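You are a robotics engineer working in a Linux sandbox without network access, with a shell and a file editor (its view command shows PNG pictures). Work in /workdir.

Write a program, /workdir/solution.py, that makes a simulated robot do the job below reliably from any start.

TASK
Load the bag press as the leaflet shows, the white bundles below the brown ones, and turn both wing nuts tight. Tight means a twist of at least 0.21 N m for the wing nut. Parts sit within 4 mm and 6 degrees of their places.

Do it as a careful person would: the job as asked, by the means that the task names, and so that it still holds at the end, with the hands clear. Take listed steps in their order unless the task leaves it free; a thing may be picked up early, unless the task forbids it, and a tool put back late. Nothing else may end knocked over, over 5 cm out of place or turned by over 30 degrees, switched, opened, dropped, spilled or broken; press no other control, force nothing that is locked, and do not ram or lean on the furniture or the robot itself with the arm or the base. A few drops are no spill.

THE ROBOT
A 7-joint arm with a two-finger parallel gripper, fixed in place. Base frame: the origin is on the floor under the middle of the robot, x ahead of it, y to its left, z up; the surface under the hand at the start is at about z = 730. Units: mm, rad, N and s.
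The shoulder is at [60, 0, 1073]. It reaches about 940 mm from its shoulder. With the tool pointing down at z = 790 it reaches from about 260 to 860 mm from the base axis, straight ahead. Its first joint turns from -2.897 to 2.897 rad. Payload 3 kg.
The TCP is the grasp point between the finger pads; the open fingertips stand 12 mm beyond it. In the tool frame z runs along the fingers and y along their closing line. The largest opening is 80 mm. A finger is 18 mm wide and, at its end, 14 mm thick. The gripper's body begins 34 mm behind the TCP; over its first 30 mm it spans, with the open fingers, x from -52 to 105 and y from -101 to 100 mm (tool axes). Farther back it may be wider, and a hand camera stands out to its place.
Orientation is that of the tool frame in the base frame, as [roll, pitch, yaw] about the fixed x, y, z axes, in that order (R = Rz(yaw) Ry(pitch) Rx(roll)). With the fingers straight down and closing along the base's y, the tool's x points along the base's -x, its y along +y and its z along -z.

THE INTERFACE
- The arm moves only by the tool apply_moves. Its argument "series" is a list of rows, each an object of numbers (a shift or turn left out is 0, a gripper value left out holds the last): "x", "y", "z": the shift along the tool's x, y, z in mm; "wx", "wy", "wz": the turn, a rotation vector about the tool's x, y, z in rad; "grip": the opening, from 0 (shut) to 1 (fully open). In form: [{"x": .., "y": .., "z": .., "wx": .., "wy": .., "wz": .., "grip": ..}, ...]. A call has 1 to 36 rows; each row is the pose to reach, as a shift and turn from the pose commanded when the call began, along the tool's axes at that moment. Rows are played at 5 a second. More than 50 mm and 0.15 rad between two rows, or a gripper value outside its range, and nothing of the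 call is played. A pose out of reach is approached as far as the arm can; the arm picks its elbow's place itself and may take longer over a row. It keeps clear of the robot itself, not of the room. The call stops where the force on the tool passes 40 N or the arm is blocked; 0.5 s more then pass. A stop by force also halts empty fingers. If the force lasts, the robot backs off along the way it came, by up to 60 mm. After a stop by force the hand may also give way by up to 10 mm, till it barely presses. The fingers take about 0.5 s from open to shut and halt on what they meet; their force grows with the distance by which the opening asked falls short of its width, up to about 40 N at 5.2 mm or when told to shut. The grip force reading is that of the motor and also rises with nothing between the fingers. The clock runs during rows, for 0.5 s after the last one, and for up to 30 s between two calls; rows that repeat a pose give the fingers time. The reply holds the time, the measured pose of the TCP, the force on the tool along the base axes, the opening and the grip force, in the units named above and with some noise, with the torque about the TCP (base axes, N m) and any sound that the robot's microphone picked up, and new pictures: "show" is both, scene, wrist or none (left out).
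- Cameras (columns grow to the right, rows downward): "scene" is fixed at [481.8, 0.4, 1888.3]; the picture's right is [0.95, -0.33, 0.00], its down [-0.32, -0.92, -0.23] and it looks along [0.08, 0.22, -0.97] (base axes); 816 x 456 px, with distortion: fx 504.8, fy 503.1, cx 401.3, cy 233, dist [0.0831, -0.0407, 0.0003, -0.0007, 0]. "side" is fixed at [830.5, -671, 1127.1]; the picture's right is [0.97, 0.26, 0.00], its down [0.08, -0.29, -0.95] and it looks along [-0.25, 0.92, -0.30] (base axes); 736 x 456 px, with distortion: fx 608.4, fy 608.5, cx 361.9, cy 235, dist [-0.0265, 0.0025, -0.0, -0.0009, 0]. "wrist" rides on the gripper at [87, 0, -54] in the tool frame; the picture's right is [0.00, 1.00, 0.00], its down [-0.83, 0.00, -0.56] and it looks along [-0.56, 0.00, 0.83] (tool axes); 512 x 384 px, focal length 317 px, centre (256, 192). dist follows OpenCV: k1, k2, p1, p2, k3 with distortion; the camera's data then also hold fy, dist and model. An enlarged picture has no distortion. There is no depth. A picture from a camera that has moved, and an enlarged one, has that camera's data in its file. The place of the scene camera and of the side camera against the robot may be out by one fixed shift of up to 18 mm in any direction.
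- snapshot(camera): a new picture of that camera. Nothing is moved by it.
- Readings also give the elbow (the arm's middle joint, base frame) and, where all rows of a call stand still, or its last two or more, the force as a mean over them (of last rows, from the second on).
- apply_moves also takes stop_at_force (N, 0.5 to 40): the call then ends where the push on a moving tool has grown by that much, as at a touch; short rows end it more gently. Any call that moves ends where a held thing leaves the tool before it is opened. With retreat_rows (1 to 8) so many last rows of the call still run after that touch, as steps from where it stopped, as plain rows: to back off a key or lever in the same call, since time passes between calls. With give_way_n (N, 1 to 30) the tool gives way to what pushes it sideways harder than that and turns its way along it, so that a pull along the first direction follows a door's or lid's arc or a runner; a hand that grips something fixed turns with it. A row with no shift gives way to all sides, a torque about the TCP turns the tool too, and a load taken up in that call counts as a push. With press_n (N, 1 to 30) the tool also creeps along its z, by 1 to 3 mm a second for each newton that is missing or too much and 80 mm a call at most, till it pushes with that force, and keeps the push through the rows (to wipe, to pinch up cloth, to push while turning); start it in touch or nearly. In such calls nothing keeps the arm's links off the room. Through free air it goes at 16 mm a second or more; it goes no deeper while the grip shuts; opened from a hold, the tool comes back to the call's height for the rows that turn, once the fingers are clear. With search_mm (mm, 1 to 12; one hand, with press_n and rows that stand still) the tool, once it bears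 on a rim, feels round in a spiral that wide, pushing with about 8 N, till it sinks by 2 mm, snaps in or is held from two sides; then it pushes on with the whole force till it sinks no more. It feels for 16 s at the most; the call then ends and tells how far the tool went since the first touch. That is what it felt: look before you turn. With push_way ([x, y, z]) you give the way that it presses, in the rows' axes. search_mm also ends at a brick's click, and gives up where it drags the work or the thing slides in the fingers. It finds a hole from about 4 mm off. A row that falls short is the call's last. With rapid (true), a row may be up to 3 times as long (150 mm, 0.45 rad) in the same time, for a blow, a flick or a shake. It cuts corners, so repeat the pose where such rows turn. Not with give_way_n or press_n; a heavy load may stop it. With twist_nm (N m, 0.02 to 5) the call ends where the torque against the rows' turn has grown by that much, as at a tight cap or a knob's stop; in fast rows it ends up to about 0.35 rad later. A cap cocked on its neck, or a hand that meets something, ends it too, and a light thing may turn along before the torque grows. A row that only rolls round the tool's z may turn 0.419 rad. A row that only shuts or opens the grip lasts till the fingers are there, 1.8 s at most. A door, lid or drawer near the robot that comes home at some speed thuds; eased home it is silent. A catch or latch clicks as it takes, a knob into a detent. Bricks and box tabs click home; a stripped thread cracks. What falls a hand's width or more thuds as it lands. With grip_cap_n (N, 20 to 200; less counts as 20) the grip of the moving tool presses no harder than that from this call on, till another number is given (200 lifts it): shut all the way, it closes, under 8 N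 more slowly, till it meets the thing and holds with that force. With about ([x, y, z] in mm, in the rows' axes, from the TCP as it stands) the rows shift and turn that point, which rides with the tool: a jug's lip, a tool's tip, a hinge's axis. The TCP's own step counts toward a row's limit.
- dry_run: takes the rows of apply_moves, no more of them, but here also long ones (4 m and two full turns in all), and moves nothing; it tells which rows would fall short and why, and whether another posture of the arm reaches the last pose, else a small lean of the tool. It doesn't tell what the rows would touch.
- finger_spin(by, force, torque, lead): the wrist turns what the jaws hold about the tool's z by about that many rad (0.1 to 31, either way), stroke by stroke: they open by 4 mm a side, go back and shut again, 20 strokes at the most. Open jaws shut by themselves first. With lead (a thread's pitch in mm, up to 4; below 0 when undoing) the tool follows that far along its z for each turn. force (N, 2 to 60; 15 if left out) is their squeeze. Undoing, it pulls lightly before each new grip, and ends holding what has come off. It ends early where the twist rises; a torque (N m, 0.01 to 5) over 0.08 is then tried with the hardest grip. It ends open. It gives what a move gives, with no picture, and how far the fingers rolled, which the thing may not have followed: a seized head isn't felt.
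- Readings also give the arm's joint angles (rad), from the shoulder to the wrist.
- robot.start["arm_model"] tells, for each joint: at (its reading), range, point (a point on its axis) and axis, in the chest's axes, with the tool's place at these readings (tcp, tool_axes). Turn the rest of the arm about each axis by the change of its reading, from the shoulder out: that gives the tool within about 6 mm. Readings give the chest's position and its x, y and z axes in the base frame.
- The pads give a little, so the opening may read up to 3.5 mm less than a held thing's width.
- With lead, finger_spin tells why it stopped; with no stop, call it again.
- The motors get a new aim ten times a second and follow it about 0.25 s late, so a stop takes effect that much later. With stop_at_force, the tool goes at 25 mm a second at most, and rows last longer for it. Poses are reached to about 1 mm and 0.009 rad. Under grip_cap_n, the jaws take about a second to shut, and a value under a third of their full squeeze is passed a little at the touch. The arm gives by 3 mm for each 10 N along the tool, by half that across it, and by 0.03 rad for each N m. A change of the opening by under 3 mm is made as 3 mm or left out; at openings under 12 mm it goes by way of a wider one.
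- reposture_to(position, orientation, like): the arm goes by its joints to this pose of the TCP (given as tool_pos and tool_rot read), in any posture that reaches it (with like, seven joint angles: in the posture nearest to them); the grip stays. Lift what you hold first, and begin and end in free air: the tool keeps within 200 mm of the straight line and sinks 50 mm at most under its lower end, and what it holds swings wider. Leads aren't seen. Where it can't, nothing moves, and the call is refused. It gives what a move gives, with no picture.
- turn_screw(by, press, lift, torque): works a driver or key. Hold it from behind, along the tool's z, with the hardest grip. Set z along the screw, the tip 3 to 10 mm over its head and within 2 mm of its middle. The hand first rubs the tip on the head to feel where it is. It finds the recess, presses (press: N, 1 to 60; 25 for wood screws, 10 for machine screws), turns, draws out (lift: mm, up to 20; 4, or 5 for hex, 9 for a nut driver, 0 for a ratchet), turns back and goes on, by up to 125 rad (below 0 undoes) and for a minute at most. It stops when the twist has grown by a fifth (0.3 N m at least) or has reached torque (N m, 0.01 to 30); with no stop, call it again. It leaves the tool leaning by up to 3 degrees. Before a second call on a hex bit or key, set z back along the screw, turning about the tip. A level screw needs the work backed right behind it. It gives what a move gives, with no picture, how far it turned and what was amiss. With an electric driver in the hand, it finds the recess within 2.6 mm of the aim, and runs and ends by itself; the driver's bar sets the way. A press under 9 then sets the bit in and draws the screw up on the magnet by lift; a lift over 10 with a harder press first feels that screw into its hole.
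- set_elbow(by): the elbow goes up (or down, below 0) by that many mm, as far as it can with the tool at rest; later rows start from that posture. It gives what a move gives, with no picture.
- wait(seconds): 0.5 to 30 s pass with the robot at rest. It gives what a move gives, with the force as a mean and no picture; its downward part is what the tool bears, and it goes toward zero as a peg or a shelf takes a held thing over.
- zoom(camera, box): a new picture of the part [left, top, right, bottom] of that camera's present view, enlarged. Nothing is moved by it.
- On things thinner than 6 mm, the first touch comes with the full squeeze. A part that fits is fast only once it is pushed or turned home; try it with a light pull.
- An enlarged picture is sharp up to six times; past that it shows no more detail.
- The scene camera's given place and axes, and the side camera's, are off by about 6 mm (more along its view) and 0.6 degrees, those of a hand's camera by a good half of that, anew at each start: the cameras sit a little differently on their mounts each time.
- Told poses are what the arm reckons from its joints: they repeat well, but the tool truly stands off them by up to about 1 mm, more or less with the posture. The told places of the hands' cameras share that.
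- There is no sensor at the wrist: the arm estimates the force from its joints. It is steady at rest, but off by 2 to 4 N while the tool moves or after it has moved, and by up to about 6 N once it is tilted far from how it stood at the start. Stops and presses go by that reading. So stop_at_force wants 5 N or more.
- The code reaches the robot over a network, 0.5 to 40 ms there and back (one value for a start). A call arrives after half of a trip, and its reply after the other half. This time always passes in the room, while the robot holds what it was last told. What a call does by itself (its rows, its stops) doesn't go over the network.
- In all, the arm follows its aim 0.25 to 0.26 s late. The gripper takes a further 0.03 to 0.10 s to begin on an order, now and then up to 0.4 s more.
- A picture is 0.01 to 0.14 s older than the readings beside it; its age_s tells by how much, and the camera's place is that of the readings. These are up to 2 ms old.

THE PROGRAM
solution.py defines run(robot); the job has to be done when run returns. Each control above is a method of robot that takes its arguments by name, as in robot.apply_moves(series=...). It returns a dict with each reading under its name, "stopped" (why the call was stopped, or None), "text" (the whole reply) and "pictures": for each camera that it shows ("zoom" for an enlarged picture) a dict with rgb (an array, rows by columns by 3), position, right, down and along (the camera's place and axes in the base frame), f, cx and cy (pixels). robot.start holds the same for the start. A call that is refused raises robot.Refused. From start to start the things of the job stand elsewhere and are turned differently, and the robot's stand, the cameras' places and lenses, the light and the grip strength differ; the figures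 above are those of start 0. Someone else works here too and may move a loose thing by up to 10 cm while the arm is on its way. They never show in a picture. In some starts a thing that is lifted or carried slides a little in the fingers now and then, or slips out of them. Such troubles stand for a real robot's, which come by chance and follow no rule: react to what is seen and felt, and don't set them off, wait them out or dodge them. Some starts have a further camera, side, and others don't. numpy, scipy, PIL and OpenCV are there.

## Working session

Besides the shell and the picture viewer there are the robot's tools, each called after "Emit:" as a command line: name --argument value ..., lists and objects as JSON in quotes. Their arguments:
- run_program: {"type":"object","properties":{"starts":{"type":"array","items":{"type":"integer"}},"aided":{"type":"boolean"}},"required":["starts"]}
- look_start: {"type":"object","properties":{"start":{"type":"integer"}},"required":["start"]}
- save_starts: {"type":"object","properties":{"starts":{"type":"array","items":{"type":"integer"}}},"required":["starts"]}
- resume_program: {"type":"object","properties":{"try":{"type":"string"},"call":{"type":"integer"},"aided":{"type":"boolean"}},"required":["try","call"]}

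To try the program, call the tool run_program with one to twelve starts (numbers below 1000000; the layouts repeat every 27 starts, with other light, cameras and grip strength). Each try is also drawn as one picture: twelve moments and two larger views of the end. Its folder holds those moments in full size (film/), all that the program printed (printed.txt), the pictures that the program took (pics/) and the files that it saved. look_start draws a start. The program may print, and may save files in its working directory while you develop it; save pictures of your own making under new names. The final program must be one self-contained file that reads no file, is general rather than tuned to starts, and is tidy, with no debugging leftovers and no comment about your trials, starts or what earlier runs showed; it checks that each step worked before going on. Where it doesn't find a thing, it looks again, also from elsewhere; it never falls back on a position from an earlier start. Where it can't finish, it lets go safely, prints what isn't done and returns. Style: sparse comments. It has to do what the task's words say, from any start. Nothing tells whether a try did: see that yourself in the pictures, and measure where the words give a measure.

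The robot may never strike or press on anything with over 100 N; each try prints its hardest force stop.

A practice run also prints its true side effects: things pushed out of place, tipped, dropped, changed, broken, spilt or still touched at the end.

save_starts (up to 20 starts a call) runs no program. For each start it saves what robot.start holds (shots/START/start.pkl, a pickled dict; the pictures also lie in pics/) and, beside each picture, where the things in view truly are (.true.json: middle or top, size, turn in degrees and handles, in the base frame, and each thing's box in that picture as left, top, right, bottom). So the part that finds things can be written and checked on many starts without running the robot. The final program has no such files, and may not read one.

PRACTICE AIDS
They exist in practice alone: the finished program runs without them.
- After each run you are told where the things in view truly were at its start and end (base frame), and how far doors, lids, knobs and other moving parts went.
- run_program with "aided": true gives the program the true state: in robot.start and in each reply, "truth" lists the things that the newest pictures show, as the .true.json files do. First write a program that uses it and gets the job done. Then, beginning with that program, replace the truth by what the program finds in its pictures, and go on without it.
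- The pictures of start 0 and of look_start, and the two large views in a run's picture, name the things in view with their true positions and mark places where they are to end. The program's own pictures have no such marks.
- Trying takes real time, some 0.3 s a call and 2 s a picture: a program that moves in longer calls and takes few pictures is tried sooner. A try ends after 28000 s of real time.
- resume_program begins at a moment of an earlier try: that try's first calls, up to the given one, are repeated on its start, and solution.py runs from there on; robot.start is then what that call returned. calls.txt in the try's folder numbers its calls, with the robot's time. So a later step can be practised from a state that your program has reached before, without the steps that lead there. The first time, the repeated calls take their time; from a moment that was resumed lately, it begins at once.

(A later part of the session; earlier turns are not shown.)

```bash
cd /workdir; ls; wc -l src/*; ls runs | tail -30; cp -r src tmp/src_046; cat dev/build.sh; cat dev/lg
```

```text
__pycache__
dev
pics
runs
shots
solution.py
src
start0
tmp
   112 src/a_core.py
   202 src/b_arm.py
   202 src/c_view.py
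   111 src/d_models.py
   248 src/e_find.py
   155 src/f_room.py
   292 src/g_plan.py
   107 src/h_hand.py
   411 src/i_eyes.py
   371 src/j_job.py
  2211 total
041_start1009
041_start1010
041_start1011
042_start1008
043_start1002
044_start1002
045_start1000
045_start1001
045_start1008
045_start1012
045_start1013
045_start1014
045_start1015
045_start1016
045_start1017
045_start1018
045_start1019
045_start1020
046_start1000
046_start1021
046_start1022
046_start1023
046_start1024
046_start1025
046_start1026
046_start1027
046_start1028
046_start1029
046_start1030
046_start1031
#!/bin/bash
cd /workdir
cat src/?_*.py > solution.py
[ "$1" = final ] || cat dev/trace.py $1 >> solution.py
python3 -m py_compile solution.py && (python3 -m pyflakes solution.py 2>/dev/null; wc -l solution.py)
#!/bin/bash
# lg RUN_START [pattern]
f=$(ls -d /workdir/runs/$1*/log.txt | head -1)
grep -v -e '^ *pic #' -e 'key joints' -e 'key mean' -e 'key stops so' -e 'reposture #' $f | sed 's/^ *//; s/ -> None//; s#/0.0/0.0>#>#g' | grep -E "${2:-.}" | cut -c1-${3:-170}
```

```bash
cd /workdir; cat src/a_core.py src/b_arm.py src/f_room.py
```

```text
"""Loads the bag press and tightens its two wing nuts. Units: mm, rad, N."""
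import heapq
import math
from contextlib import suppress
from dataclasses import dataclass
from functools import cache, partial
from itertools import cycle, islice, product, takewhile
from math import pi, radians

import cv2
import numpy as np
from scipy.optimize import least_squares
from scipy.spatial.transform import Rotation

UP = np.array([0.0, 0.0, 1.0])


class Trouble(Exception):
    """A step didn't work."""


class Missing(Trouble):
    """A full search found nothing."""


# ---------------------------------------------------------------- geometry

def rotation(vector):
    return cv2.Rodrigues(np.asarray(vector, float))[0]


def turn_between(a, b):
    """The turn from orientation a to b, as a vector in base axes."""
    return Rotation.from_matrix(b @ a.T).as_rotvec()


def yawed(angle):
    return rotation([0, 0, angle])


def way(angle):
    return np.array([math.cos(angle), math.sin(angle), 0.0])


def heading(v):
    return math.atan2(v[1], v[0])


def wrap(angle, period=2 * pi):
    return (angle + period / 2) % period - period / 2


def length(v):
    return float(np.linalg.norm(v))


def at_height(p, z):
    return np.array([p[0], p[1], z])


def hand_at(angle, pitch=0.0):
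    """Fingers down, the tool's x at this heading; a positive pitch raises the camera."""
    return yawed(angle) @ np.diag([1.0, -1.0, -1.0]) @ rotation([0, pitch, 0])


@dataclass
class Pose:
    p: np.ndarray
    R: np.ndarray

    def __matmul__(self, other):
        return Pose(self.p + self.R @ other.p, self.R @ other.R)

    def inverse(self):
        return Pose(-self.R.T @ self.p, self.R.T)

    def place(self, points):
        return np.asarray(points, float) @ self.R.T + self.p

    def local(self, points):
        return (np.asarray(points, float) - self.p) @ self.R

    def shifted(self, by):
        return Pose(self.p + by, self.R)

    def lifted_to(self, z):
        return Pose(at_height(self.p, z), self.R)

    def nudged(self, step):
        """Shifted and turned along its own axes."""
        return self @ Pose(np.asarray(step[:3], float), rotation(step[3:]))

    def toward(self, other, part):
        return Pose(self.p + part * (other.p - self.p), rotation(part * turn_between(self.R, other.R)) @ self.R)

    def apart(self, other):
        return length(other.p - self.p), length(turn_between(self.R, other.R))

    def steps_to(self, other, step):
        off, askew = self.apart(other)
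        n = max(1, math.ceil(off / step), math.ceil(askew / 0.13))
        return [self.toward(other, i / n) for i in range(1, n + 1)]

    @property
    def yaw(self):
        return heading(self.R[:, 0])


def frame(x=0.0, y=0.0, z=0.0, yaw=0.0):
    return Pose(np.array([x, y, z], float), yawed(yaw))


# ---------------------------------------------------------------- the arm

LIMB_RADIUS = 52.0


def tool_pose(reading):
    return Pose(np.array(reading["tool_pos"], float), Rotation.from_euler("xyz", reading["tool_rot"]).as_matrix())


class Chain:
    """The arm's kinematics, with the elbow kept upright."""

    def __init__(self, start):
        model = start["arm_model"]
        chest = Pose(np.array(start["chest position"], float), np.array(start["chest axes"], float).T)
        self.zero = np.array(model["at"])
        self.low, self.high = np.array(model["range"]).T
        self.points = chest.place(model["point"])
        self.axes = np.array(model["axis"]) @ chest.R.T
        self.axes /= np.linalg.norm(self.axes, axis=1, keepdims=True)
        self.tool = Pose(chest.place(model["tcp"]), chest.R @ np.array(model["tool_axes"]).T)
        self.shoulder, elbow, wrist = self.points[[0, 3, 5]]
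        self.span = length(elbow - self.shoulder) + length(wrist - elbow)
        self.wrist = self.tool.local(wrist)

    def azimuth(self, p):
        return heading(p - self.shoulder)

    def radius(self, p):
        return length((p - self.shoulder)[:2])

    def polar(self, azimuth, radius, z):
        return at_height(self.shoulder + radius * way(azimuth), z)

    def forward(self, q):
        R, t = np.eye(3), np.zeros(3)
        points, axes = np.empty((7, 3)), np.empty((7, 3))
        for i, angle in enumerate(q - self.zero):
            points[i], axes[i] = R @ self.points[i] + t, R @ self.axes[i]
            R = R @ rotation(self.axes[i] * angle)
            t = points[i] - R @ self.points[i]
        return Pose(t, R) @ self.tool, points, axes

    def limbs(self, q):
        """The middles of balls of LIMB_RADIUS that make up the wrist and the forearm."""
        _, points, axes = self.forward(q)
        offsets = np.array([(0, -15), (0, 35), (0, 80), (-70, 70), (-140, 45), (-210, 0)])
        return np.vstack([points[5] + offsets @ axes[4:6], (points[5] + points[6]) / 2])

    def roll_of(self, pose):
        """Roughly the last joint's angle at this pose."""
        z = pose.R[:, 2]
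        upright = rotation(np.cross(z, -UP) * math.acos(min(1, -z[2])) / max(length(z[:2]), 1e-9)) @ pose.R
        middle = (self.low[6] + self.high[6]) / 2
        return middle + wrap(pi - heading(upright[:, 0]) + self.azimuth(pose.p) - middle)

    def slack(self, pose):
        """How much farther the arm could stretch."""
        shoulder = pose.local(self.shoulder)
        return self.span - math.hypot(length(shoulder[:2]) - length(self.wrist[:2]), shoulder[2] - self.wrist[2])

    def solve(self, pose, margin=0.1):
        """Joint angles for the pose, or None where a joint would be nearer than margin to its stop."""
        if self.slack(pose) < 0:
            return None
        q = np.array([self.azimuth(pose.p), 0.6, 0, 1.6, 0, 0.9, self.roll_of(pose)])
        free = [0, 1, 3, 4, 5, 6]
        for _ in range(40):
            tool, points, axes = self.forward(q)
            error = np.r_[(pose.p - tool.p) / 300, turn_between(tool.R, pose.R)]
            if length(error) < 2e-3:
                inside = np.all(q > self.low + margin) and np.all(q < self.high - margin)
                return q if inside and abs(q[4]) < 1.4 else None
            J = np.c_[np.cross(axes, tool.p - points) / 300, axes][free].T
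            step = np.linalg.solve(J.T @ J + 1e-3 * np.eye(6), J.T @ error)
            q[free] += step * min(1, 0.5 / length(step))
            q[3] = max(q[3], 0.4)
        return None


class Arm:
    def __init__(self, robot):
        self.robot = robot
        self.chain = Chain(robot.start)
        self.note(robot.start)
        self.aim = self.pose

    def note(self, reply):
        self.reply = reply
        self.pose = tool_pose(reply)
        self.joints = np.array(reply["joint angles"])
        self.opening = reply["opening"]
        return reply

    def rows(self, poses):
        names = ("x", "y", "z", "wx", "wy", "wz")
        steps = [np.r_[pose.p - self.aim.p, turn_between(self.aim.R, pose.R)].reshape(2, 3) @ self.aim.R
                 for pose in poses]
        return [dict(zip(names, step.ravel().tolist())) for step in steps]

    def play(self, poses, opening=None, **options):
        """Goes through the poses; tells whether it came to the last one."""
        for first in range(0, len(poses), 18):
            part = poses[first:first + 18]
            rows = self.rows(part)
            if opening is not None:
                rows[0]["grip"] = opening / 80
            self.note(self.robot.apply_moves(series=rows, **options))
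            off, askew = self.pose.apart(part[-1])
            if self.reply["stopped"] or off > 6 or askew > 0.06:
                self.aim = self.pose
                return False
            self.aim = part[-1] if options else part[-1].toward(self.pose, 0.4)
        return True

    def line(self, goal, step=40, **options):
        return self.play(self.aim.steps_to(goal, step) + [goal], **options)

    def move(self, goal, **options):
        if not self.line(goal, **options):
            raise Trouble(self.reply["stopped"] or "the arm fell short")

    def settle(self, goal):
        """Works off what is left of the way after a move."""
        self.move(goal)
        for _ in range(4):
            off, askew = self.pose.apart(goal)
            if off < 0.5 and askew < 0.004:
                return
            self.aim = self.pose.toward(self.aim, 0.3)
            self.play([goal] * 2)

    def lower(self, z, force, gentle=10):
        """Goes straight down to z, slowly for the last mm; tells whether it got there without a touch."""
        goal = self.aim.lifted_to(z)
        near = goal.lifted_to(min(z + gentle, self.aim.p[2]))
        poses = self.aim.steps_to(near, 20) + near.steps_to(goal, 2) + [goal]
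        reached = self.play(poses, stop_at_force=force)
        self.aim = goal.lifted_to(self.aim.p[2])
        return reached

    def ease_off(self):
        """Takes the load off the hand after a touch from above."""
        self.play([self.aim.lifted_to(self.pose.p[2] + 0.5)] * 2)

    def roll(self, angle, sink, step, **options):
        """Turns about the tool's z and sinks along it; tells whether nothing stopped it."""
        n = math.ceil(abs(angle) / step)
        rows = [{"wz": angle * i / n, "z": sink * i / n} for i in range(1, n + 1)]
        self.note(self.robot.apply_moves(series=rows, **options))
        as_planned = not self.reply["stopped"] and "press_n" not in options
        self.aim = self.aim.nudged([0, 0, sink, 0, 0, angle]) if as_planned else self.pose
        return not self.reply["stopped"]

    def grip(self, opening, **options):
        self.note(self.robot.apply_moves(series=[{"grip": opening / 80}] * 2, **options))
        return self.opening

    def travel(self, path, opening=None):
        """Follows a long path, and brings the elbow back upright where it drifts."""
        n = math.ceil((len(path) + 1) / math.ceil((len(path) + 1) / 14))
        path = path + path[-1:]
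        for first in range(0, len(path), n):
            part = path[first:first + n]
            self.play(part, opening)
            if self.reply["stopped"]:
                raise Trouble(self.reply["stopped"])
            joints = self.chain.solve(part[-1], 0.02)
            if joints is not None and np.abs(joints - self.joints).max() > (0.3 if first + n < len(path) else 0.12):
                self.reposture(part[-1], joints)
        off, askew = self.pose.apart(path[-1])
        if off > 6 or askew > 0.06:
            raise Trouble("the arm fell short")

    def reposture(self, pose, joints):
        angles = Rotation.from_matrix(pose.R).as_euler("xyz")
        try:
            self.note(self.robot.reposture_to(position=pose.p.tolist(), orientation=angles.tolist(),
                                              like=joints.tolist()))
        except self.robot.Refused:
            return
        self.aim = self.pose

    def sweep(self, start, goal):
        """Poses on an arc round the shoulder, rolling the way that the last joint allows."""
        chain = self.chain
        ends = []
        for pose in (start, goal):
            azimuth, roll = chain.azimuth(pose.p), chain.roll_of(pose)
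            lean = turn_between(hand_at(pi - roll), yawed(-azimuth) @ pose.R)
            ends.append(np.r_[azimuth, chain.radius(pose.p), pose.p[2], roll, lean])

        def pose_at(s):
            azimuth, radius, z, roll, *lean = ends[0] + s * (ends[1] - ends[0])
            return Pose(chain.polar(azimuth, radius, z), yawed(azimuth) @ rotation(lean) @ hand_at(pi - roll))

        probes = [pose_at(s) for s in np.linspace(0, 1, 13)]
        gaps = np.array([a.apart(b) for a, b in zip(probes, probes[1:])])
        n = max(1, math.ceil(12 * (gaps / [42, 0.135]).max()))
        return [pose_at(i / n) for i in range(1, n + 1)]


# ---------------------------------------------------------------- room for the hand

def skin(low, high, gap):
    """Points on the faces of a box."""
    points = np.array(list(product(*(np.linspace(a, b, math.ceil((b - a) / gap) + 1) for a, b in zip(low, high)))))
    return points[((points == low) | (points == high)).any(1)]


def skin_of(kind, gap=12):
    x, y, z = SIZES[kind]
    return skin((-x / 2, -y / 2, 0), (x / 2, y / 2, z), gap)


BODY = np.vstack([skin((-52, -101, -110), (52, 101, -34), 11), skin((52, -50, -90), (105, 50, -42), 11),
                  skin((105, -50, -90), (117, 50, -60), 12), skin((-50, -50, -260), (50, 50, -110), 13)])
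FINGER = np.vstack([skin((-9, 0, -11), (9, 14, 12), 5), skin((-10, 0, -34), (10, 26, -11), 7)])
LEAFLET_LEAN = radians(27)


def fingers(opening):
    one = FINGER + [0, opening / 2, 0]
    return np.vstack([one, one * [1, -1, 1]])


def tip_depth(pitch):
    """How far the fingertips stand under the TCP."""
    return 12 * math.cos(pitch) + 9 * abs(math.sin(pitch))


def box_of(thing):
    """The middle and the half sizes."""
    if thing.kind == "leaflet":
        return thing.pose.nudged([0, -6, 0, -LEAFLET_LEAN, 0, 0]) @ frame(0, 80, 150), np.array([222, 80, 160])
    half = np.array(SIZES[thing.kind]) / 2
    return thing.pose @ frame(z=half[2]), half


def middle_of(thing):
    return box_of(thing)[0].p


def gaps_to(points, thing):
    middle, half = box_of(thing)
    beyond = np.abs(middle.local(points)) - half
    return np.linalg.norm(np.maximum(beyond, 0), axis=-1) + np.minimum(beyond.max(-1), 0)


def clearance(points, things):
    return min((gaps_to(points, thing).min() for thing in things), default=math.inf)


def overlap(slab, others):
    """Whether a slab would have to pass through any of the others."""
    x, y, z = np.array(SIZES[slab.kind]) / 2
    return clearance(slab.pose.place(skin((8 - x, 8 - y, z), (x - 8, y - 8, z), 10)), others) < 0


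class Room:
    """What is known of the table. The parts of the press are posed in the frame of its bed."""

    def __init__(self):
        self.things = []
        self.bed = None
        self.parts = [Thing("bed", frame()), Thing("stud", frame(-STUD_X)), Thing("stud", frame(STUD_X))]
        self.area = self.airspace = None

    def of(self, *kinds):
        return [thing for thing in self.things if thing.kind in kinds]

    def press(self):
        return [Thing(part.kind, self.bed @ part.pose) for part in self.parts] if self.bed else []

    def obstacles(self, but=None):
        sure = [thing for thing in self.things if thing.kind != "metal" or thing.score > 0.22]
        return [thing for thing in sure if thing is not but] + self.press()

    def layers(self):
        return sum(part.kind in ORDER for part in self.parts)

    def top(self):
        """The height of the stack over the table."""
        return sum(SIZES[part.kind][2] for part in self.parts if part.kind in COLOUR_OF)

    def stud(self, end):
        return self.bed.place([end * STUD_X, 0, STUD_HEIGHT])

    def seat(self, end):
        """Where the stud leaves the stack."""
        return self.bed.place([end * STUD_X, 0, self.top()])

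    def forget(self, thing):
        self.things = [other for other in self.things if other is not thing]

    def add(self, thing):
        """It takes the place of what was thought to lie there."""
        def replaced(old):
            if old.kind == "leaflet" or (old.kind in COLOUR_OF) != (thing.kind in COLOUR_OF):
                return False
            if thing.kind in COLOUR_OF:
                return over(thing, old.pose.p, 5) or overlap(thing, [old])
            return length((middle_of(old) - middle_of(thing))[:2]) < 24

        self.things = [old for old in self.things if not replaced(old)] + [thing]

    def spare(self, tool, opening, but=None):
        """The room that the hand has left at this pose, beyond a margin."""
        body, tips = tool.place(BODY), tool.place(fingers(opening)) + UP
        if tips[:, 2].min() < TABLE:
            return -math.inf
        return min(clearance(tips, self.obstacles(but)) - 1.5,
                   clearance(body, self.obstacles()) - 5, body[:, 2].min() - TABLE - 4)

    def hidden(self, point, eye):
        """Whether the press stands between the two."""
        ray = (eye - point) / length(eye - point)
        return clearance(point + np.outer(np.arange(0, min(400, length(eye - point)), 5), ray), self.press()) < 1

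    def floors(self, point):
        """The heights at which a small thing may lie here."""
        floors = [TABLE]
        for thing in self.of(*COLOUR_OF) + self.press():
            if thing.kind in COLOUR_OF and over(thing, point, 3):
                floors.append(thing.pose.p[2] + SIZES[thing.kind][2])
                if thing.kind == "rest":
                    floors.append(floors[-1] + RIB_HEIGHT)
        return floors

    def mark_area(self, plan, base):
        """The table is free between the things on it, and beyond them as far as it is seen to be bare.

        The air is free over that area, and from there to the robot's base.
        """
        slabs = self.of(*COLOUR_OF) + self.press()[:1]
        corners = np.vstack([slab.pose.place(skin_of(slab.kind, 300)) for slab in slabs]
                            + [leaflet.pose.place([(-200, 0, 0), (200, 0, 0)]) for leaflet in self.of("leaflet")])
        hull = np.zeros(plan.seen.shape, np.uint8)
        cv2.fillConvexPoly(hull, cv2.convexHull(np.int32((corners - plan.points[0, 0])[:, :2] / plan.grain)), 1)
        beyond = plan.depth(1 - hull)
        bare = (cv2.blur(plan.maps["table"], (11, 11)) > 0.4) | (beyond < 45)
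        area = np.uint8(hull | (beyond < 130) & (plan.depth(bare) > 80))
        outline = max(cv2.findContours(area, cv2.RETR_EXTERNAL, cv2.CHAIN_APPROX_SIMPLE)[0], key=cv2.contourArea)
        self.area = np.float32(outline[:, 0] * plan.grain + plan.points[0, 0, :2])
        self.airspace = cv2.convexHull(np.float32([*self.area, base[:2]]))

    def inside(self, point):
        """How far the point lies within that area."""
        return cv2.pointPolygonTest(self.area, (float(point[0]), float(point[1])), True)

    def off_the_walls(self, pose):
        """The pose, drawn toward the press till it is known to be in the open."""
        while cv2.pointPolygonTest(self.airspace, pose.p[:2].tolist(), True) < -30:
            pose = pose.shifted(10 * way(heading(self.bed.p - pose.p)))
        return pose
```

```bash
cd /workdir; cat src/g_plan.py src/h_hand.py
```

```text
# ---------------------------------------------------------------- planning

CARRY = TABLE + 195
HOP = 70.0


@dataclass
class Grasp:
    tool: Pose
    opening: float
    width: tuple
    pitch: float = 0.0


def pressing_poses(point, angle):
    """Tool poses with the shut fingertips on the point."""
    for pitch, turn in product((0, 25, -25, 35, 15, -15), range(0, 360, 15)):
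        R = hand_at(angle + radians(turn), radians(pitch))
        yield Pose(point - R @ [-9 * np.sign(pitch), 0, 12], R)


def pinch(points):
    """For a thing's points in the tool frame: the middle of what the fingers would close on, and the risk of a slip."""
    def between(aside, deeper):
        return points[(np.abs(points[:, 0] - aside) < 9) & (points[:, 2] < 12 + deeper)]

    held, shifted = between(0, 0), [between(*shift) for shift in ((-1.5, 0), (1.5, 0), (0, -1.5), (0, 1.5))]
    if min(map(len, shifted)) < 12:
        return 0.0, math.inf
    low, high = held[:, 1].min(), held[:, 1].max()
    left, right = held[held[:, 1] < low + 0.7, ::2], held[held[:, 1] > high - 0.7, ::2]
    slant = np.linalg.norm(left[:, None] - right, axis=-1).min() / max(high - low, 3)
    a, b, c, d = (np.ptp(part[:, 1]) for part in shifted)
    return (low + high) / 2, slant + (abs(a - b) + abs(c - d)) / 6


class Planner:
    def __init__(self, arm, camera, room):
        self.arm, self.chain, self.camera, self.room = arm, arm.chain, camera, room

    def leeway(self, pose):
        """The room that the wrist and the forearm have left at this pose; below 0 where it is out of reach."""
        joints = self.chain.solve(pose)
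        if joints is None:
            return -math.inf
        return clearance(self.chain.limbs(joints), self.room.press() + self.room.of("leaflet")) - LIMB_RADIUS

    def reaches(self, *poses):
        return all(self.leeway(pose) > 3 for pose in poses)

    def roll_to(self, pose):
        return abs(self.chain.roll_of(pose) - self.arm.joints[6])

    def best(self, options, but, enough=4.0, least=0.0):
        """Of (cost, grasp) pairs, the cheapest grasp that is in reach and has room; a tight one costs more."""
        rated = []
        for cost, grasp in sorted(options, key=lambda pair: pair[0]):
            if rated and cost >= min(rated)[0]:
                break
            spare = self.chain.slack(grasp.tool) / 2 - 0.5
            for above in (0, 9, 18):
                if spare >= least:
                    spare = min(spare, self.room.spare(grasp.tool.shifted(above * UP), grasp.opening, but))
            if spare >= least:
                spare = min(spare, self.leeway(grasp.tool) / 2, self.leeway(grasp.tool.lifted_to(CARRY)))
            if spare >= least:
                rated.append((cost + 5 * max(0, enough - spare), len(rated), grasp))
        return min(rated)[2] if rated else None

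    def passable(self, path, load, things, margin):
        cloud = np.vstack([BODY[::3], load])
        return all(clearance(pose.place(cloud), things) > margin and self.chain.solve(pose, 0.03) is not None
                   for pose in path)

    def route(self, goal, load):
        """An arc to the goal; by way of the nearer part of the table where the direct one is tight."""
        start, chain = self.arm.aim, self.chain
        cloud, things = np.vstack([BODY[::3], load]), self.room.of("leaflet")
        tight = min(20, *(clearance(pose.place(cloud), things) for pose in (start, goal))) - 1
        path = self.arm.sweep(start, goal)
        for radius in (660, 540):
            if self.passable(path, load, things, tight):
                break
            near = [Pose(chain.polar(chain.azimuth(pose.p), min(chain.radius(pose.p), radius), max(pose.p[2], CARRY)),
                         hand_at(chain.azimuth(pose.p) + pi - chain.roll_of(pose))) for pose in (start, goal)]
            stops = [start, *near, goal]
            path = [pose for a, b in zip(stops, stops[1:]) for pose in self.arm.sweep(a, b)]
        return path

    def low_route(self, goal, load):
        """An arc close over the table, if nothing stands in its way."""
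        path = self.arm.sweep(self.arm.aim, goal)
        over_table = all(pose.place(BODY)[:, 2].min() > TABLE + 25 and self.leeway(pose) > 15 for pose in path)
        return path if over_table and self.passable(path, load, self.room.obstacles(), 15) else None

    def viewpoints(self, point, angles=(), ahead=0.0):
        """Poses with the point in sight of the hand's camera, at these headings first."""
        chain = self.chain
        azimuth, z = chain.azimuth(point), max(CARRY, point[2] + 170)
        poses = sorted((Pose(at_height(point + ahead * way(a), z), hand_at(a)) for a in angles), key=self.roll_to)
        near = chain.polar(azimuth, min(chain.radius(point), 775), z)
        poses += [Pose(near, hand_at(azimuth + radians(turn))) for turn in (180, 250, 110, 300, 215, 145, 360)]
        for pose in map(self.room.off_the_walls, poses):
            clear = self.room.spare(pose, 80) > 5 and not self.room.hidden(point, self.camera.pose_at(pose).p)
            if clear and self.reaches(pose):
                yield pose

    def slab_grasps(self, slab, shifts, pitches=(0,), lifts=(0,)):
        width = (40, 56) if "bundle" in slab.kind else (52, 58.5)
        for end, shift, pitch, lift, opening in product((0, pi), shifts, np.radians(pitches), lifts, (68, 62)):
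            along = slab.pose @ frame(yaw=end)
            tool = Pose(along.place([-shift, 0, 1.5 + lift + tip_depth(pitch)]), along.R @ hand_at(0, pitch))
            cost = 0.2 * abs(shift - 20) + 15 * abs(pitch) + lift + 68 - opening + 0.3 * self.roll_to(tool)
            yield cost, Grasp(tool, opening, width, pitch)

    def slab_grasp(self, slab, but, least=0.0):
        """The hand holds it off its middle, to fit between the studs with its camera."""
        shifts = (20, 30, 40, 0, -20, -40) if slab.kind == "beam" else (20, 30, 40)
        return self.best(self.slab_grasps(slab, shifts), but, least=least)

    def awkward_grasp(self, slab, but, least=0.0, lifts=(0,)):
        """Any hold that will do to move a slab."""
        grasps = self.slab_grasps(slab, range(-60, 61, 20), (0, 12, -12, 24, -24, 34), lifts)
        return self.best(grasps, but, least=least)

    def can_press(self, tool, slab):
        return self.chain.slack(tool) > 4 and self.room.spare(tool, 0, slab) > 0 and self.reaches(tool)

    def pull_down(self, slab):
        """A tool pose with the shut fingers on a leaning slab, and a shift that draws it off its prop."""
        (x, y, z), normal = SIZES[slab.kind], slab.pose.R[:, 2]
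        edge = np.sign(slab.pose.R[2, 1]) * (abs(slab.pose.R[2, 1]) > 0.8)
        footprint = slab.pose.place(skin_of(slab.kind)) * [1, 1, 0] + (TABLE + 5) * UP
        options = []
        for turn, along in product(range(0, 360, 30), (0, -0.2, 0.2, -0.35, 0.35)):
            shift = 60 * way(heading(normal) + radians(turn))
            path = footprint + np.outer([0.25, 1], shift)[:, None]
            blocked = sum((gaps_to(path, thing) < 0).mean() * (1 if thing in self.room.of(*ORDER) else 3)
                          for thing in self.room.obstacles(slab))
            cost = 200 * blocked + 0.1 * abs(wrap(turn, 360)) + 30 * abs(along)
            cost -= min(self.room.inside(slab.pose.p + shift), 30)
            point = slab.pose.place([along * x, edge * y / 2, z - abs(edge) * z / 2])
            options.append((cost, len(options), point, shift))
        for _, _, point, shift in sorted(options):
            for tool in pressing_poses(point, slab.pose.yaw):
                if self.can_press(tool, slab) and self.can_press(tool.shifted(shift), slab):
                    return tool, shift
        raise Trouble(f"there is no room to get at the {slab.kind}")

    def drag(self, slab):
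        """A tool pose with the shut fingers on a slab, and shifts that slide it toward where it can be gripped."""
        x, y, z = SIZES[slab.kind]
        for along, across in product((0, -0.3, 0.3), repeat=2):
            tools = list(pressing_poses(slab.pose.place([along * x, across * y, z]), slab.pose.yaw))
            tool, shifts = self.slide_path(slab, tools)
            if tool:
                return (tool, shifts) if shifts else None
        return None

    def slide_path(self, slab, tools, step=12):
        """Searches a grid for the best way; gives the tool pose that goes farthest along it, and its shifts.

        Where there is no other way, the slab may nudge loose slabs aside.
        """
        room, others = self.room, self.room.obstacles(slab)
        fixed = [thing for thing in others if thing not in room.of(*ORDER)]
        outline = slab.pose.place(skin_of(slab.kind))

        def shift(node):
            return yawed(slab.pose.yaw) @ [*node, 0] * step

        @cache
        def works(tool, node):
            return self.can_press(tools[tool].shifted(shift(node)), slab)

        tight = min(6, clearance(outline, others) - 2)
        edge = min(25, room.inside(slab.pose.p)) - 25
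        queue, done, path, limit = [(0.0, [(0, 0)])], set(), [], 150
        while queue and queue[0][0] < limit:
            cost, nodes = heapq.heappop(queue)
            node = nodes[-1]
            if node in done:
                continue
            done.add(node)
            moved, gap = Thing(slab.kind, slab.pose.shifted(shift(node))), clearance(outline + shift(node), others)
            if gap < -10 or clearance(outline + shift(node), fixed) < tight or room.inside(moved.pose.p) < edge:
                continue
            if not any(all(works(tool, node) for node in nodes[-2:]) for tool in range(len(tools))):
                continue
            if len(nodes) > 1 and self.slab_grasp(moved, slab, least=5):
                path = nodes
                break
            if not path and self.awkward_grasp(moved, slab, least=2 * (len(nodes) > 1)):
                path, limit = nodes, cost + 14
            for i, j in product((-1, 0, 1), repeat=2):
                more = math.hypot(i, j) * (1 + max(0, 18 - gap) / 8 + 6 * (gap < tight))
                heapq.heappush(queue, (cost + more, nodes + [(node[0] + i, node[1] + j)]))
        legs = [len(list(takewhile(partial(works, tool), path[:14]))) for tool in range(len(tools))]
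        return tools[np.argmax(legs)] if path else None, [shift(node) for node in path[1:max(legs)]]

    def washer_grasp(self, washer):
        """On the rest it lies on a rib, which the fingertips may only pass by its sides."""
        rests = self.room.of("rest") if TABLE + 12 < washer.pose.p[2] < TABLE + 20 else []
        along = rests[0].pose.yaw if rests else 0.0
        options = []
        for turn, pitch in product(range(0, 360, 10), np.radians([0, 8, -8, 15, -15])):
            askew = abs(wrap(turn - 90, 180)) * bool(rests)
            sunk = rests and askew <= 30
            R = hand_at(along + radians(turn), pitch)
            if sunk:
                tool = Pose(washer.pose.p + 2 * UP - 8 * R[:, 2], R)
            else:
                tool = Pose(washer.pose.p + 0.8 * UP - R @ [-7 * np.sign(pitch), 0, 12], R)
            cost = 5 * (not sunk) + 60 * abs(pitch) + 0.05 * askew + 0.3 * self.roll_to(tool)
            options.append((cost, Grasp(tool, 40, (26, 32), pitch)))
        return self.best(options, washer)

    def over_nut(self, nut, point, angle, pitch):
        """With the fingertips just clear of what the nut lies on."""
        floor = underside(nut) if underside(nut) > TABLE + 5 else TABLE
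        return Pose(at_height(point, floor + 1.6 + tip_depth(pitch)), hand_at(angle, pitch))

    def raising_grasp(self, nut, but):
        """A lying nut, by its wing tips and from its upper side."""
        options = []
        pitches = ((pi, 42), (pi, 35), (0, -26), (pi, 30), (0, -20)) if tilt_of(nut) < 1.75 else ((pi, 10), (0, -10))
        for turn, pitch in pitches:
            tool = self.over_nut(nut, nut.pose.place([0, 0, 19]), heading(nut.pose.R[:, 2]) + turn, radians(pitch))
            options.append((len(options), Grasp(tool, 62, (45, 52), radians(pitch))))
        return self.best(options, but, enough=2)

    def loose_grasp(self, nut):
        """Any hold that will do to move a nut."""
        span, points = heading(nut.pose.R[:, 1]), nut.pose.place(nut_skin())
        options = []
        for turn, pitch, off in product(range(0, 360, 10), (0, 15, -15, 25, -28, 32, 38, 44), range(-24, 25, 4)):
            angle = span + radians(turn)
            tool = self.over_nut(nut, middle_of(nut) + off * way(angle), angle, radians(pitch))
            local = tool.local(points)
            middle, risk = pinch(local)
            if risk < 1.2:
                opening = min(80, 2 * np.abs(local[:, 1] - middle).max() + 13)
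                grasp = Grasp(tool @ frame(y=middle), opening, (1.2, 54), radians(pitch))
                options.append((60 * risk + 0.2 * abs(pitch) + 0.5 * abs(local[:, 0].mean()), grasp))
        return self.best(options, nut)

    def standing_grasp(self, nut):
        options = []
        for end in (0, pi):
            tool = Pose(nut.pose.place([0, 0, 19]), hand_at(nut.pose.yaw + end))
            options.append((self.roll_to(tool), Grasp(tool, 62, (45, 52))))
        return self.best(options, nut)

    def suits_nut(self, nut):
        """Whether a nut that is let go like this can be taken the next step on."""
        if tilt_of(nut) > radians(45):
            return self.raising_grasp(nut, None)
        return self.standing_grasp(Thing("nut", frame(*nut.pose.p[:2], TABLE, heading(nut.pose.R[:, 1]) - pi / 2)))

    def free_spots(self):
        """Places with room around them; those far from the table's edges first, in case something falls."""
        chain, room = self.chain, self.room
        azimuth = chain.azimuth(room.bed.p)
        spots = [chain.polar(azimuth + radians(turn), radius, TABLE + 5)
                 for turn in range(-60, 61, 3) for radius in range(400, 751, 25)]
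        rated = []
        for spot in spots:
            gap, inside = clearance(spot, room.obstacles()), room.inside(spot)
            if gap > 40 and inside > 25:
                effort = 0.2 * abs(chain.radius(spot) - 580) + 0.15 * length(spot - self.arm.pose.p)
                space = min(gap, 70) + min(clearance(spot, room.press()), 140) + min(inside, 160)
                rated.append((effort - space, len(rated), spot))
        return [spot for _, _, spot in sorted(rated)]

    def setting_down(self, held, pitch, opening, suits=lambda thing: True):
        """A tool pose with this pitch that lays the held thing on a free spot."""
        cloud, corners = skin_of(held.kind), skin_of(held.kind, 300)
        hanging = Thing(held.kind, Pose(0 * UP, hand_at(0, pitch)) @ held.pose)
        z = TABLE + max(1.6 + tip_depth(pitch), -underside(hanging))
        for spot in self.free_spots():
            poses = [Pose(at_height(spot, z), hand_at(radians(turn), pitch)) for turn in range(0, 360, 15)]
            for tool in sorted(poses, key=self.roll_to):
                laid = Thing(held.kind, tool @ held.pose)
                within = min(map(self.room.inside, laid.pose.place(corners)))
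                if within < 5 or clearance(laid.pose.place(cloud), self.room.obstacles()) < 15:
                    continue
                easy = all(self.chain.solve(pose, 0.25) is not None for pose in (tool, tool.lifted_to(CARRY)))
                if easy and self.room.spare(tool.shifted(6 * UP), opening) > 0 and suits(laid):
                    return tool
        raise Trouble("no free place on the table")


# ---------------------------------------------------------------- moving and holding

class Hand:
    """held is posed in the tool frame."""

    def __init__(self, arm, plan, room):
        self.arm, self.plan, self.room = arm, plan, room
        self.held = self.grasp = None

    def rise(self, z=CARRY):
        arm = self.arm
        if arm.aim.p[2] < z - 2 and not arm.line(arm.aim.lifted_to(z)):
            self.check_hold()
            arm.move(arm.aim.lifted_to(z))
        self.check_hold()

    def load(self):
        return self.held.pose.place(skin_of(self.held.kind, 25)) if self.held else fingers(80)

    def fly(self, goal, opening=None):
        """Goes to the goal, or to the carrying height over it."""
        self.rise()
        self.arm.travel(self.plan.route(goal.lifted_to(max(CARRY, goal.p[2])), self.load()), opening)
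        self.check_hold()

    def holds(self):
        low, high = self.grasp.width
        return low < self.arm.opening < high

    def check_hold(self):
        if self.held and not self.holds():
            raise Trouble(f"the {self.held.kind} slipped out")

    def hover(self, grasp, gap):
        self.fly(grasp.tool, grasp.opening)
        self.arm.settle(grasp.tool.shifted(gap * UP))

    def take(self, thing, grasp):
        """From the hover over it."""
        arm = self.arm
        if not arm.lower(grasp.tool.p[2], 8) and arm.pose.p[2] > grasp.tool.p[2] + 2:
            tips = arm.pose.place([(0, side * (grasp.opening / 2 + 7), 12) for side in (-1, 1)])
            self.room.things += [Thing("snag", frame(*tip - 12 * UP, arm.pose.yaw)) for tip in tips]
            raise Trouble(f"the hand met something over the {thing.kind}")
        arm.grip(0, grip_cap_n=28 if "bundle" in thing.kind else 200)
        self.grasp = grasp
        if not self.holds():
            arm.grip(grasp.opening)
            raise Trouble(f"the grip missed the {thing.kind}")
        self.room.forget(thing)
        pose = arm.pose.inverse() @ thing.pose
        self.held = Thing(thing.kind, pose.shifted([0, -middle_of(Thing(thing.kind, pose))[1], 0]))

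    def release(self):
        self.arm.grip(min(80, max(self.grasp.opening, self.arm.opening + 14)))
        held, self.held = self.held, None
        return Thing(held.kind, self.arm.pose @ held.pose)

    def set_down(self, tool):
        """A nut is kept low, as it would bounce far."""
        low = None
        if self.held.kind == "nut":
            self.rise(self.arm.aim.p[2] + HOP)
            low = self.plan.low_route(tool.shifted(HOP * UP), np.vstack([self.load(), fingers(50)]))
        if low:
            self.arm.travel(low)
        else:
            self.fly(tool)
        self.arm.move(tool.shifted(30 * UP))
        self.check_hold()
        self.arm.lower(tool.p[2], 7, 16)
        self.check_hold()
        if self.arm.pose.p[2] > tool.p[2] + (15 if self.held.kind in COLOUR_OF else 6):
            self.room.add(Thing("metal", frame(*tool.p[:2], TABLE), 0.5))
            raise Trouble(f"something lies where the {self.held.kind} was to go")
        self.arm.ease_off()
        thing = self.release()
        self.room.add(thing)
        self.rise()
        return thing

    def slide(self, shifts, depth):
        """Feels for a slab under the shut fingers, presses lightly on it and draws it along, slowly."""
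        arm = self.arm
        if arm.lower(arm.aim.p[2] - depth, 6, depth):
            raise Trouble("the fingers found nothing to press on")
        stops = [arm.aim.lifted_to(arm.pose.p[2] - 3).shifted(shift) for shift in [0 * UP, *shifts]]
        arm.line(stops[0], 0.8)
        arm.play([pose for a, b in zip(stops, stops[1:]) for pose in a.steps_to(b, 1.6)] + stops[-1:], stop_at_force=20)

    def drag(self, slab, tool, shifts):
        self.fly(tool, 0)
        self.arm.move(tool.shifted(22 * UP))
        self.slide(shifts, 29)
        slab.pose = slab.pose.shifted(at_height(self.arm.pose.p - tool.p, 0))
        self.rise()

    def pull_down(self, tool, shift):
        """Draws a leaning slab off its prop, in stretches, since it sinks on the way."""
        self.fly(tool, 0)
        self.arm.move(tool.shifted(22 * UP))
        for _ in range(4):
            self.slide([shift / 4], 34)
            self.rise(self.arm.pose.p[2] + 5)
        self.rise()
```

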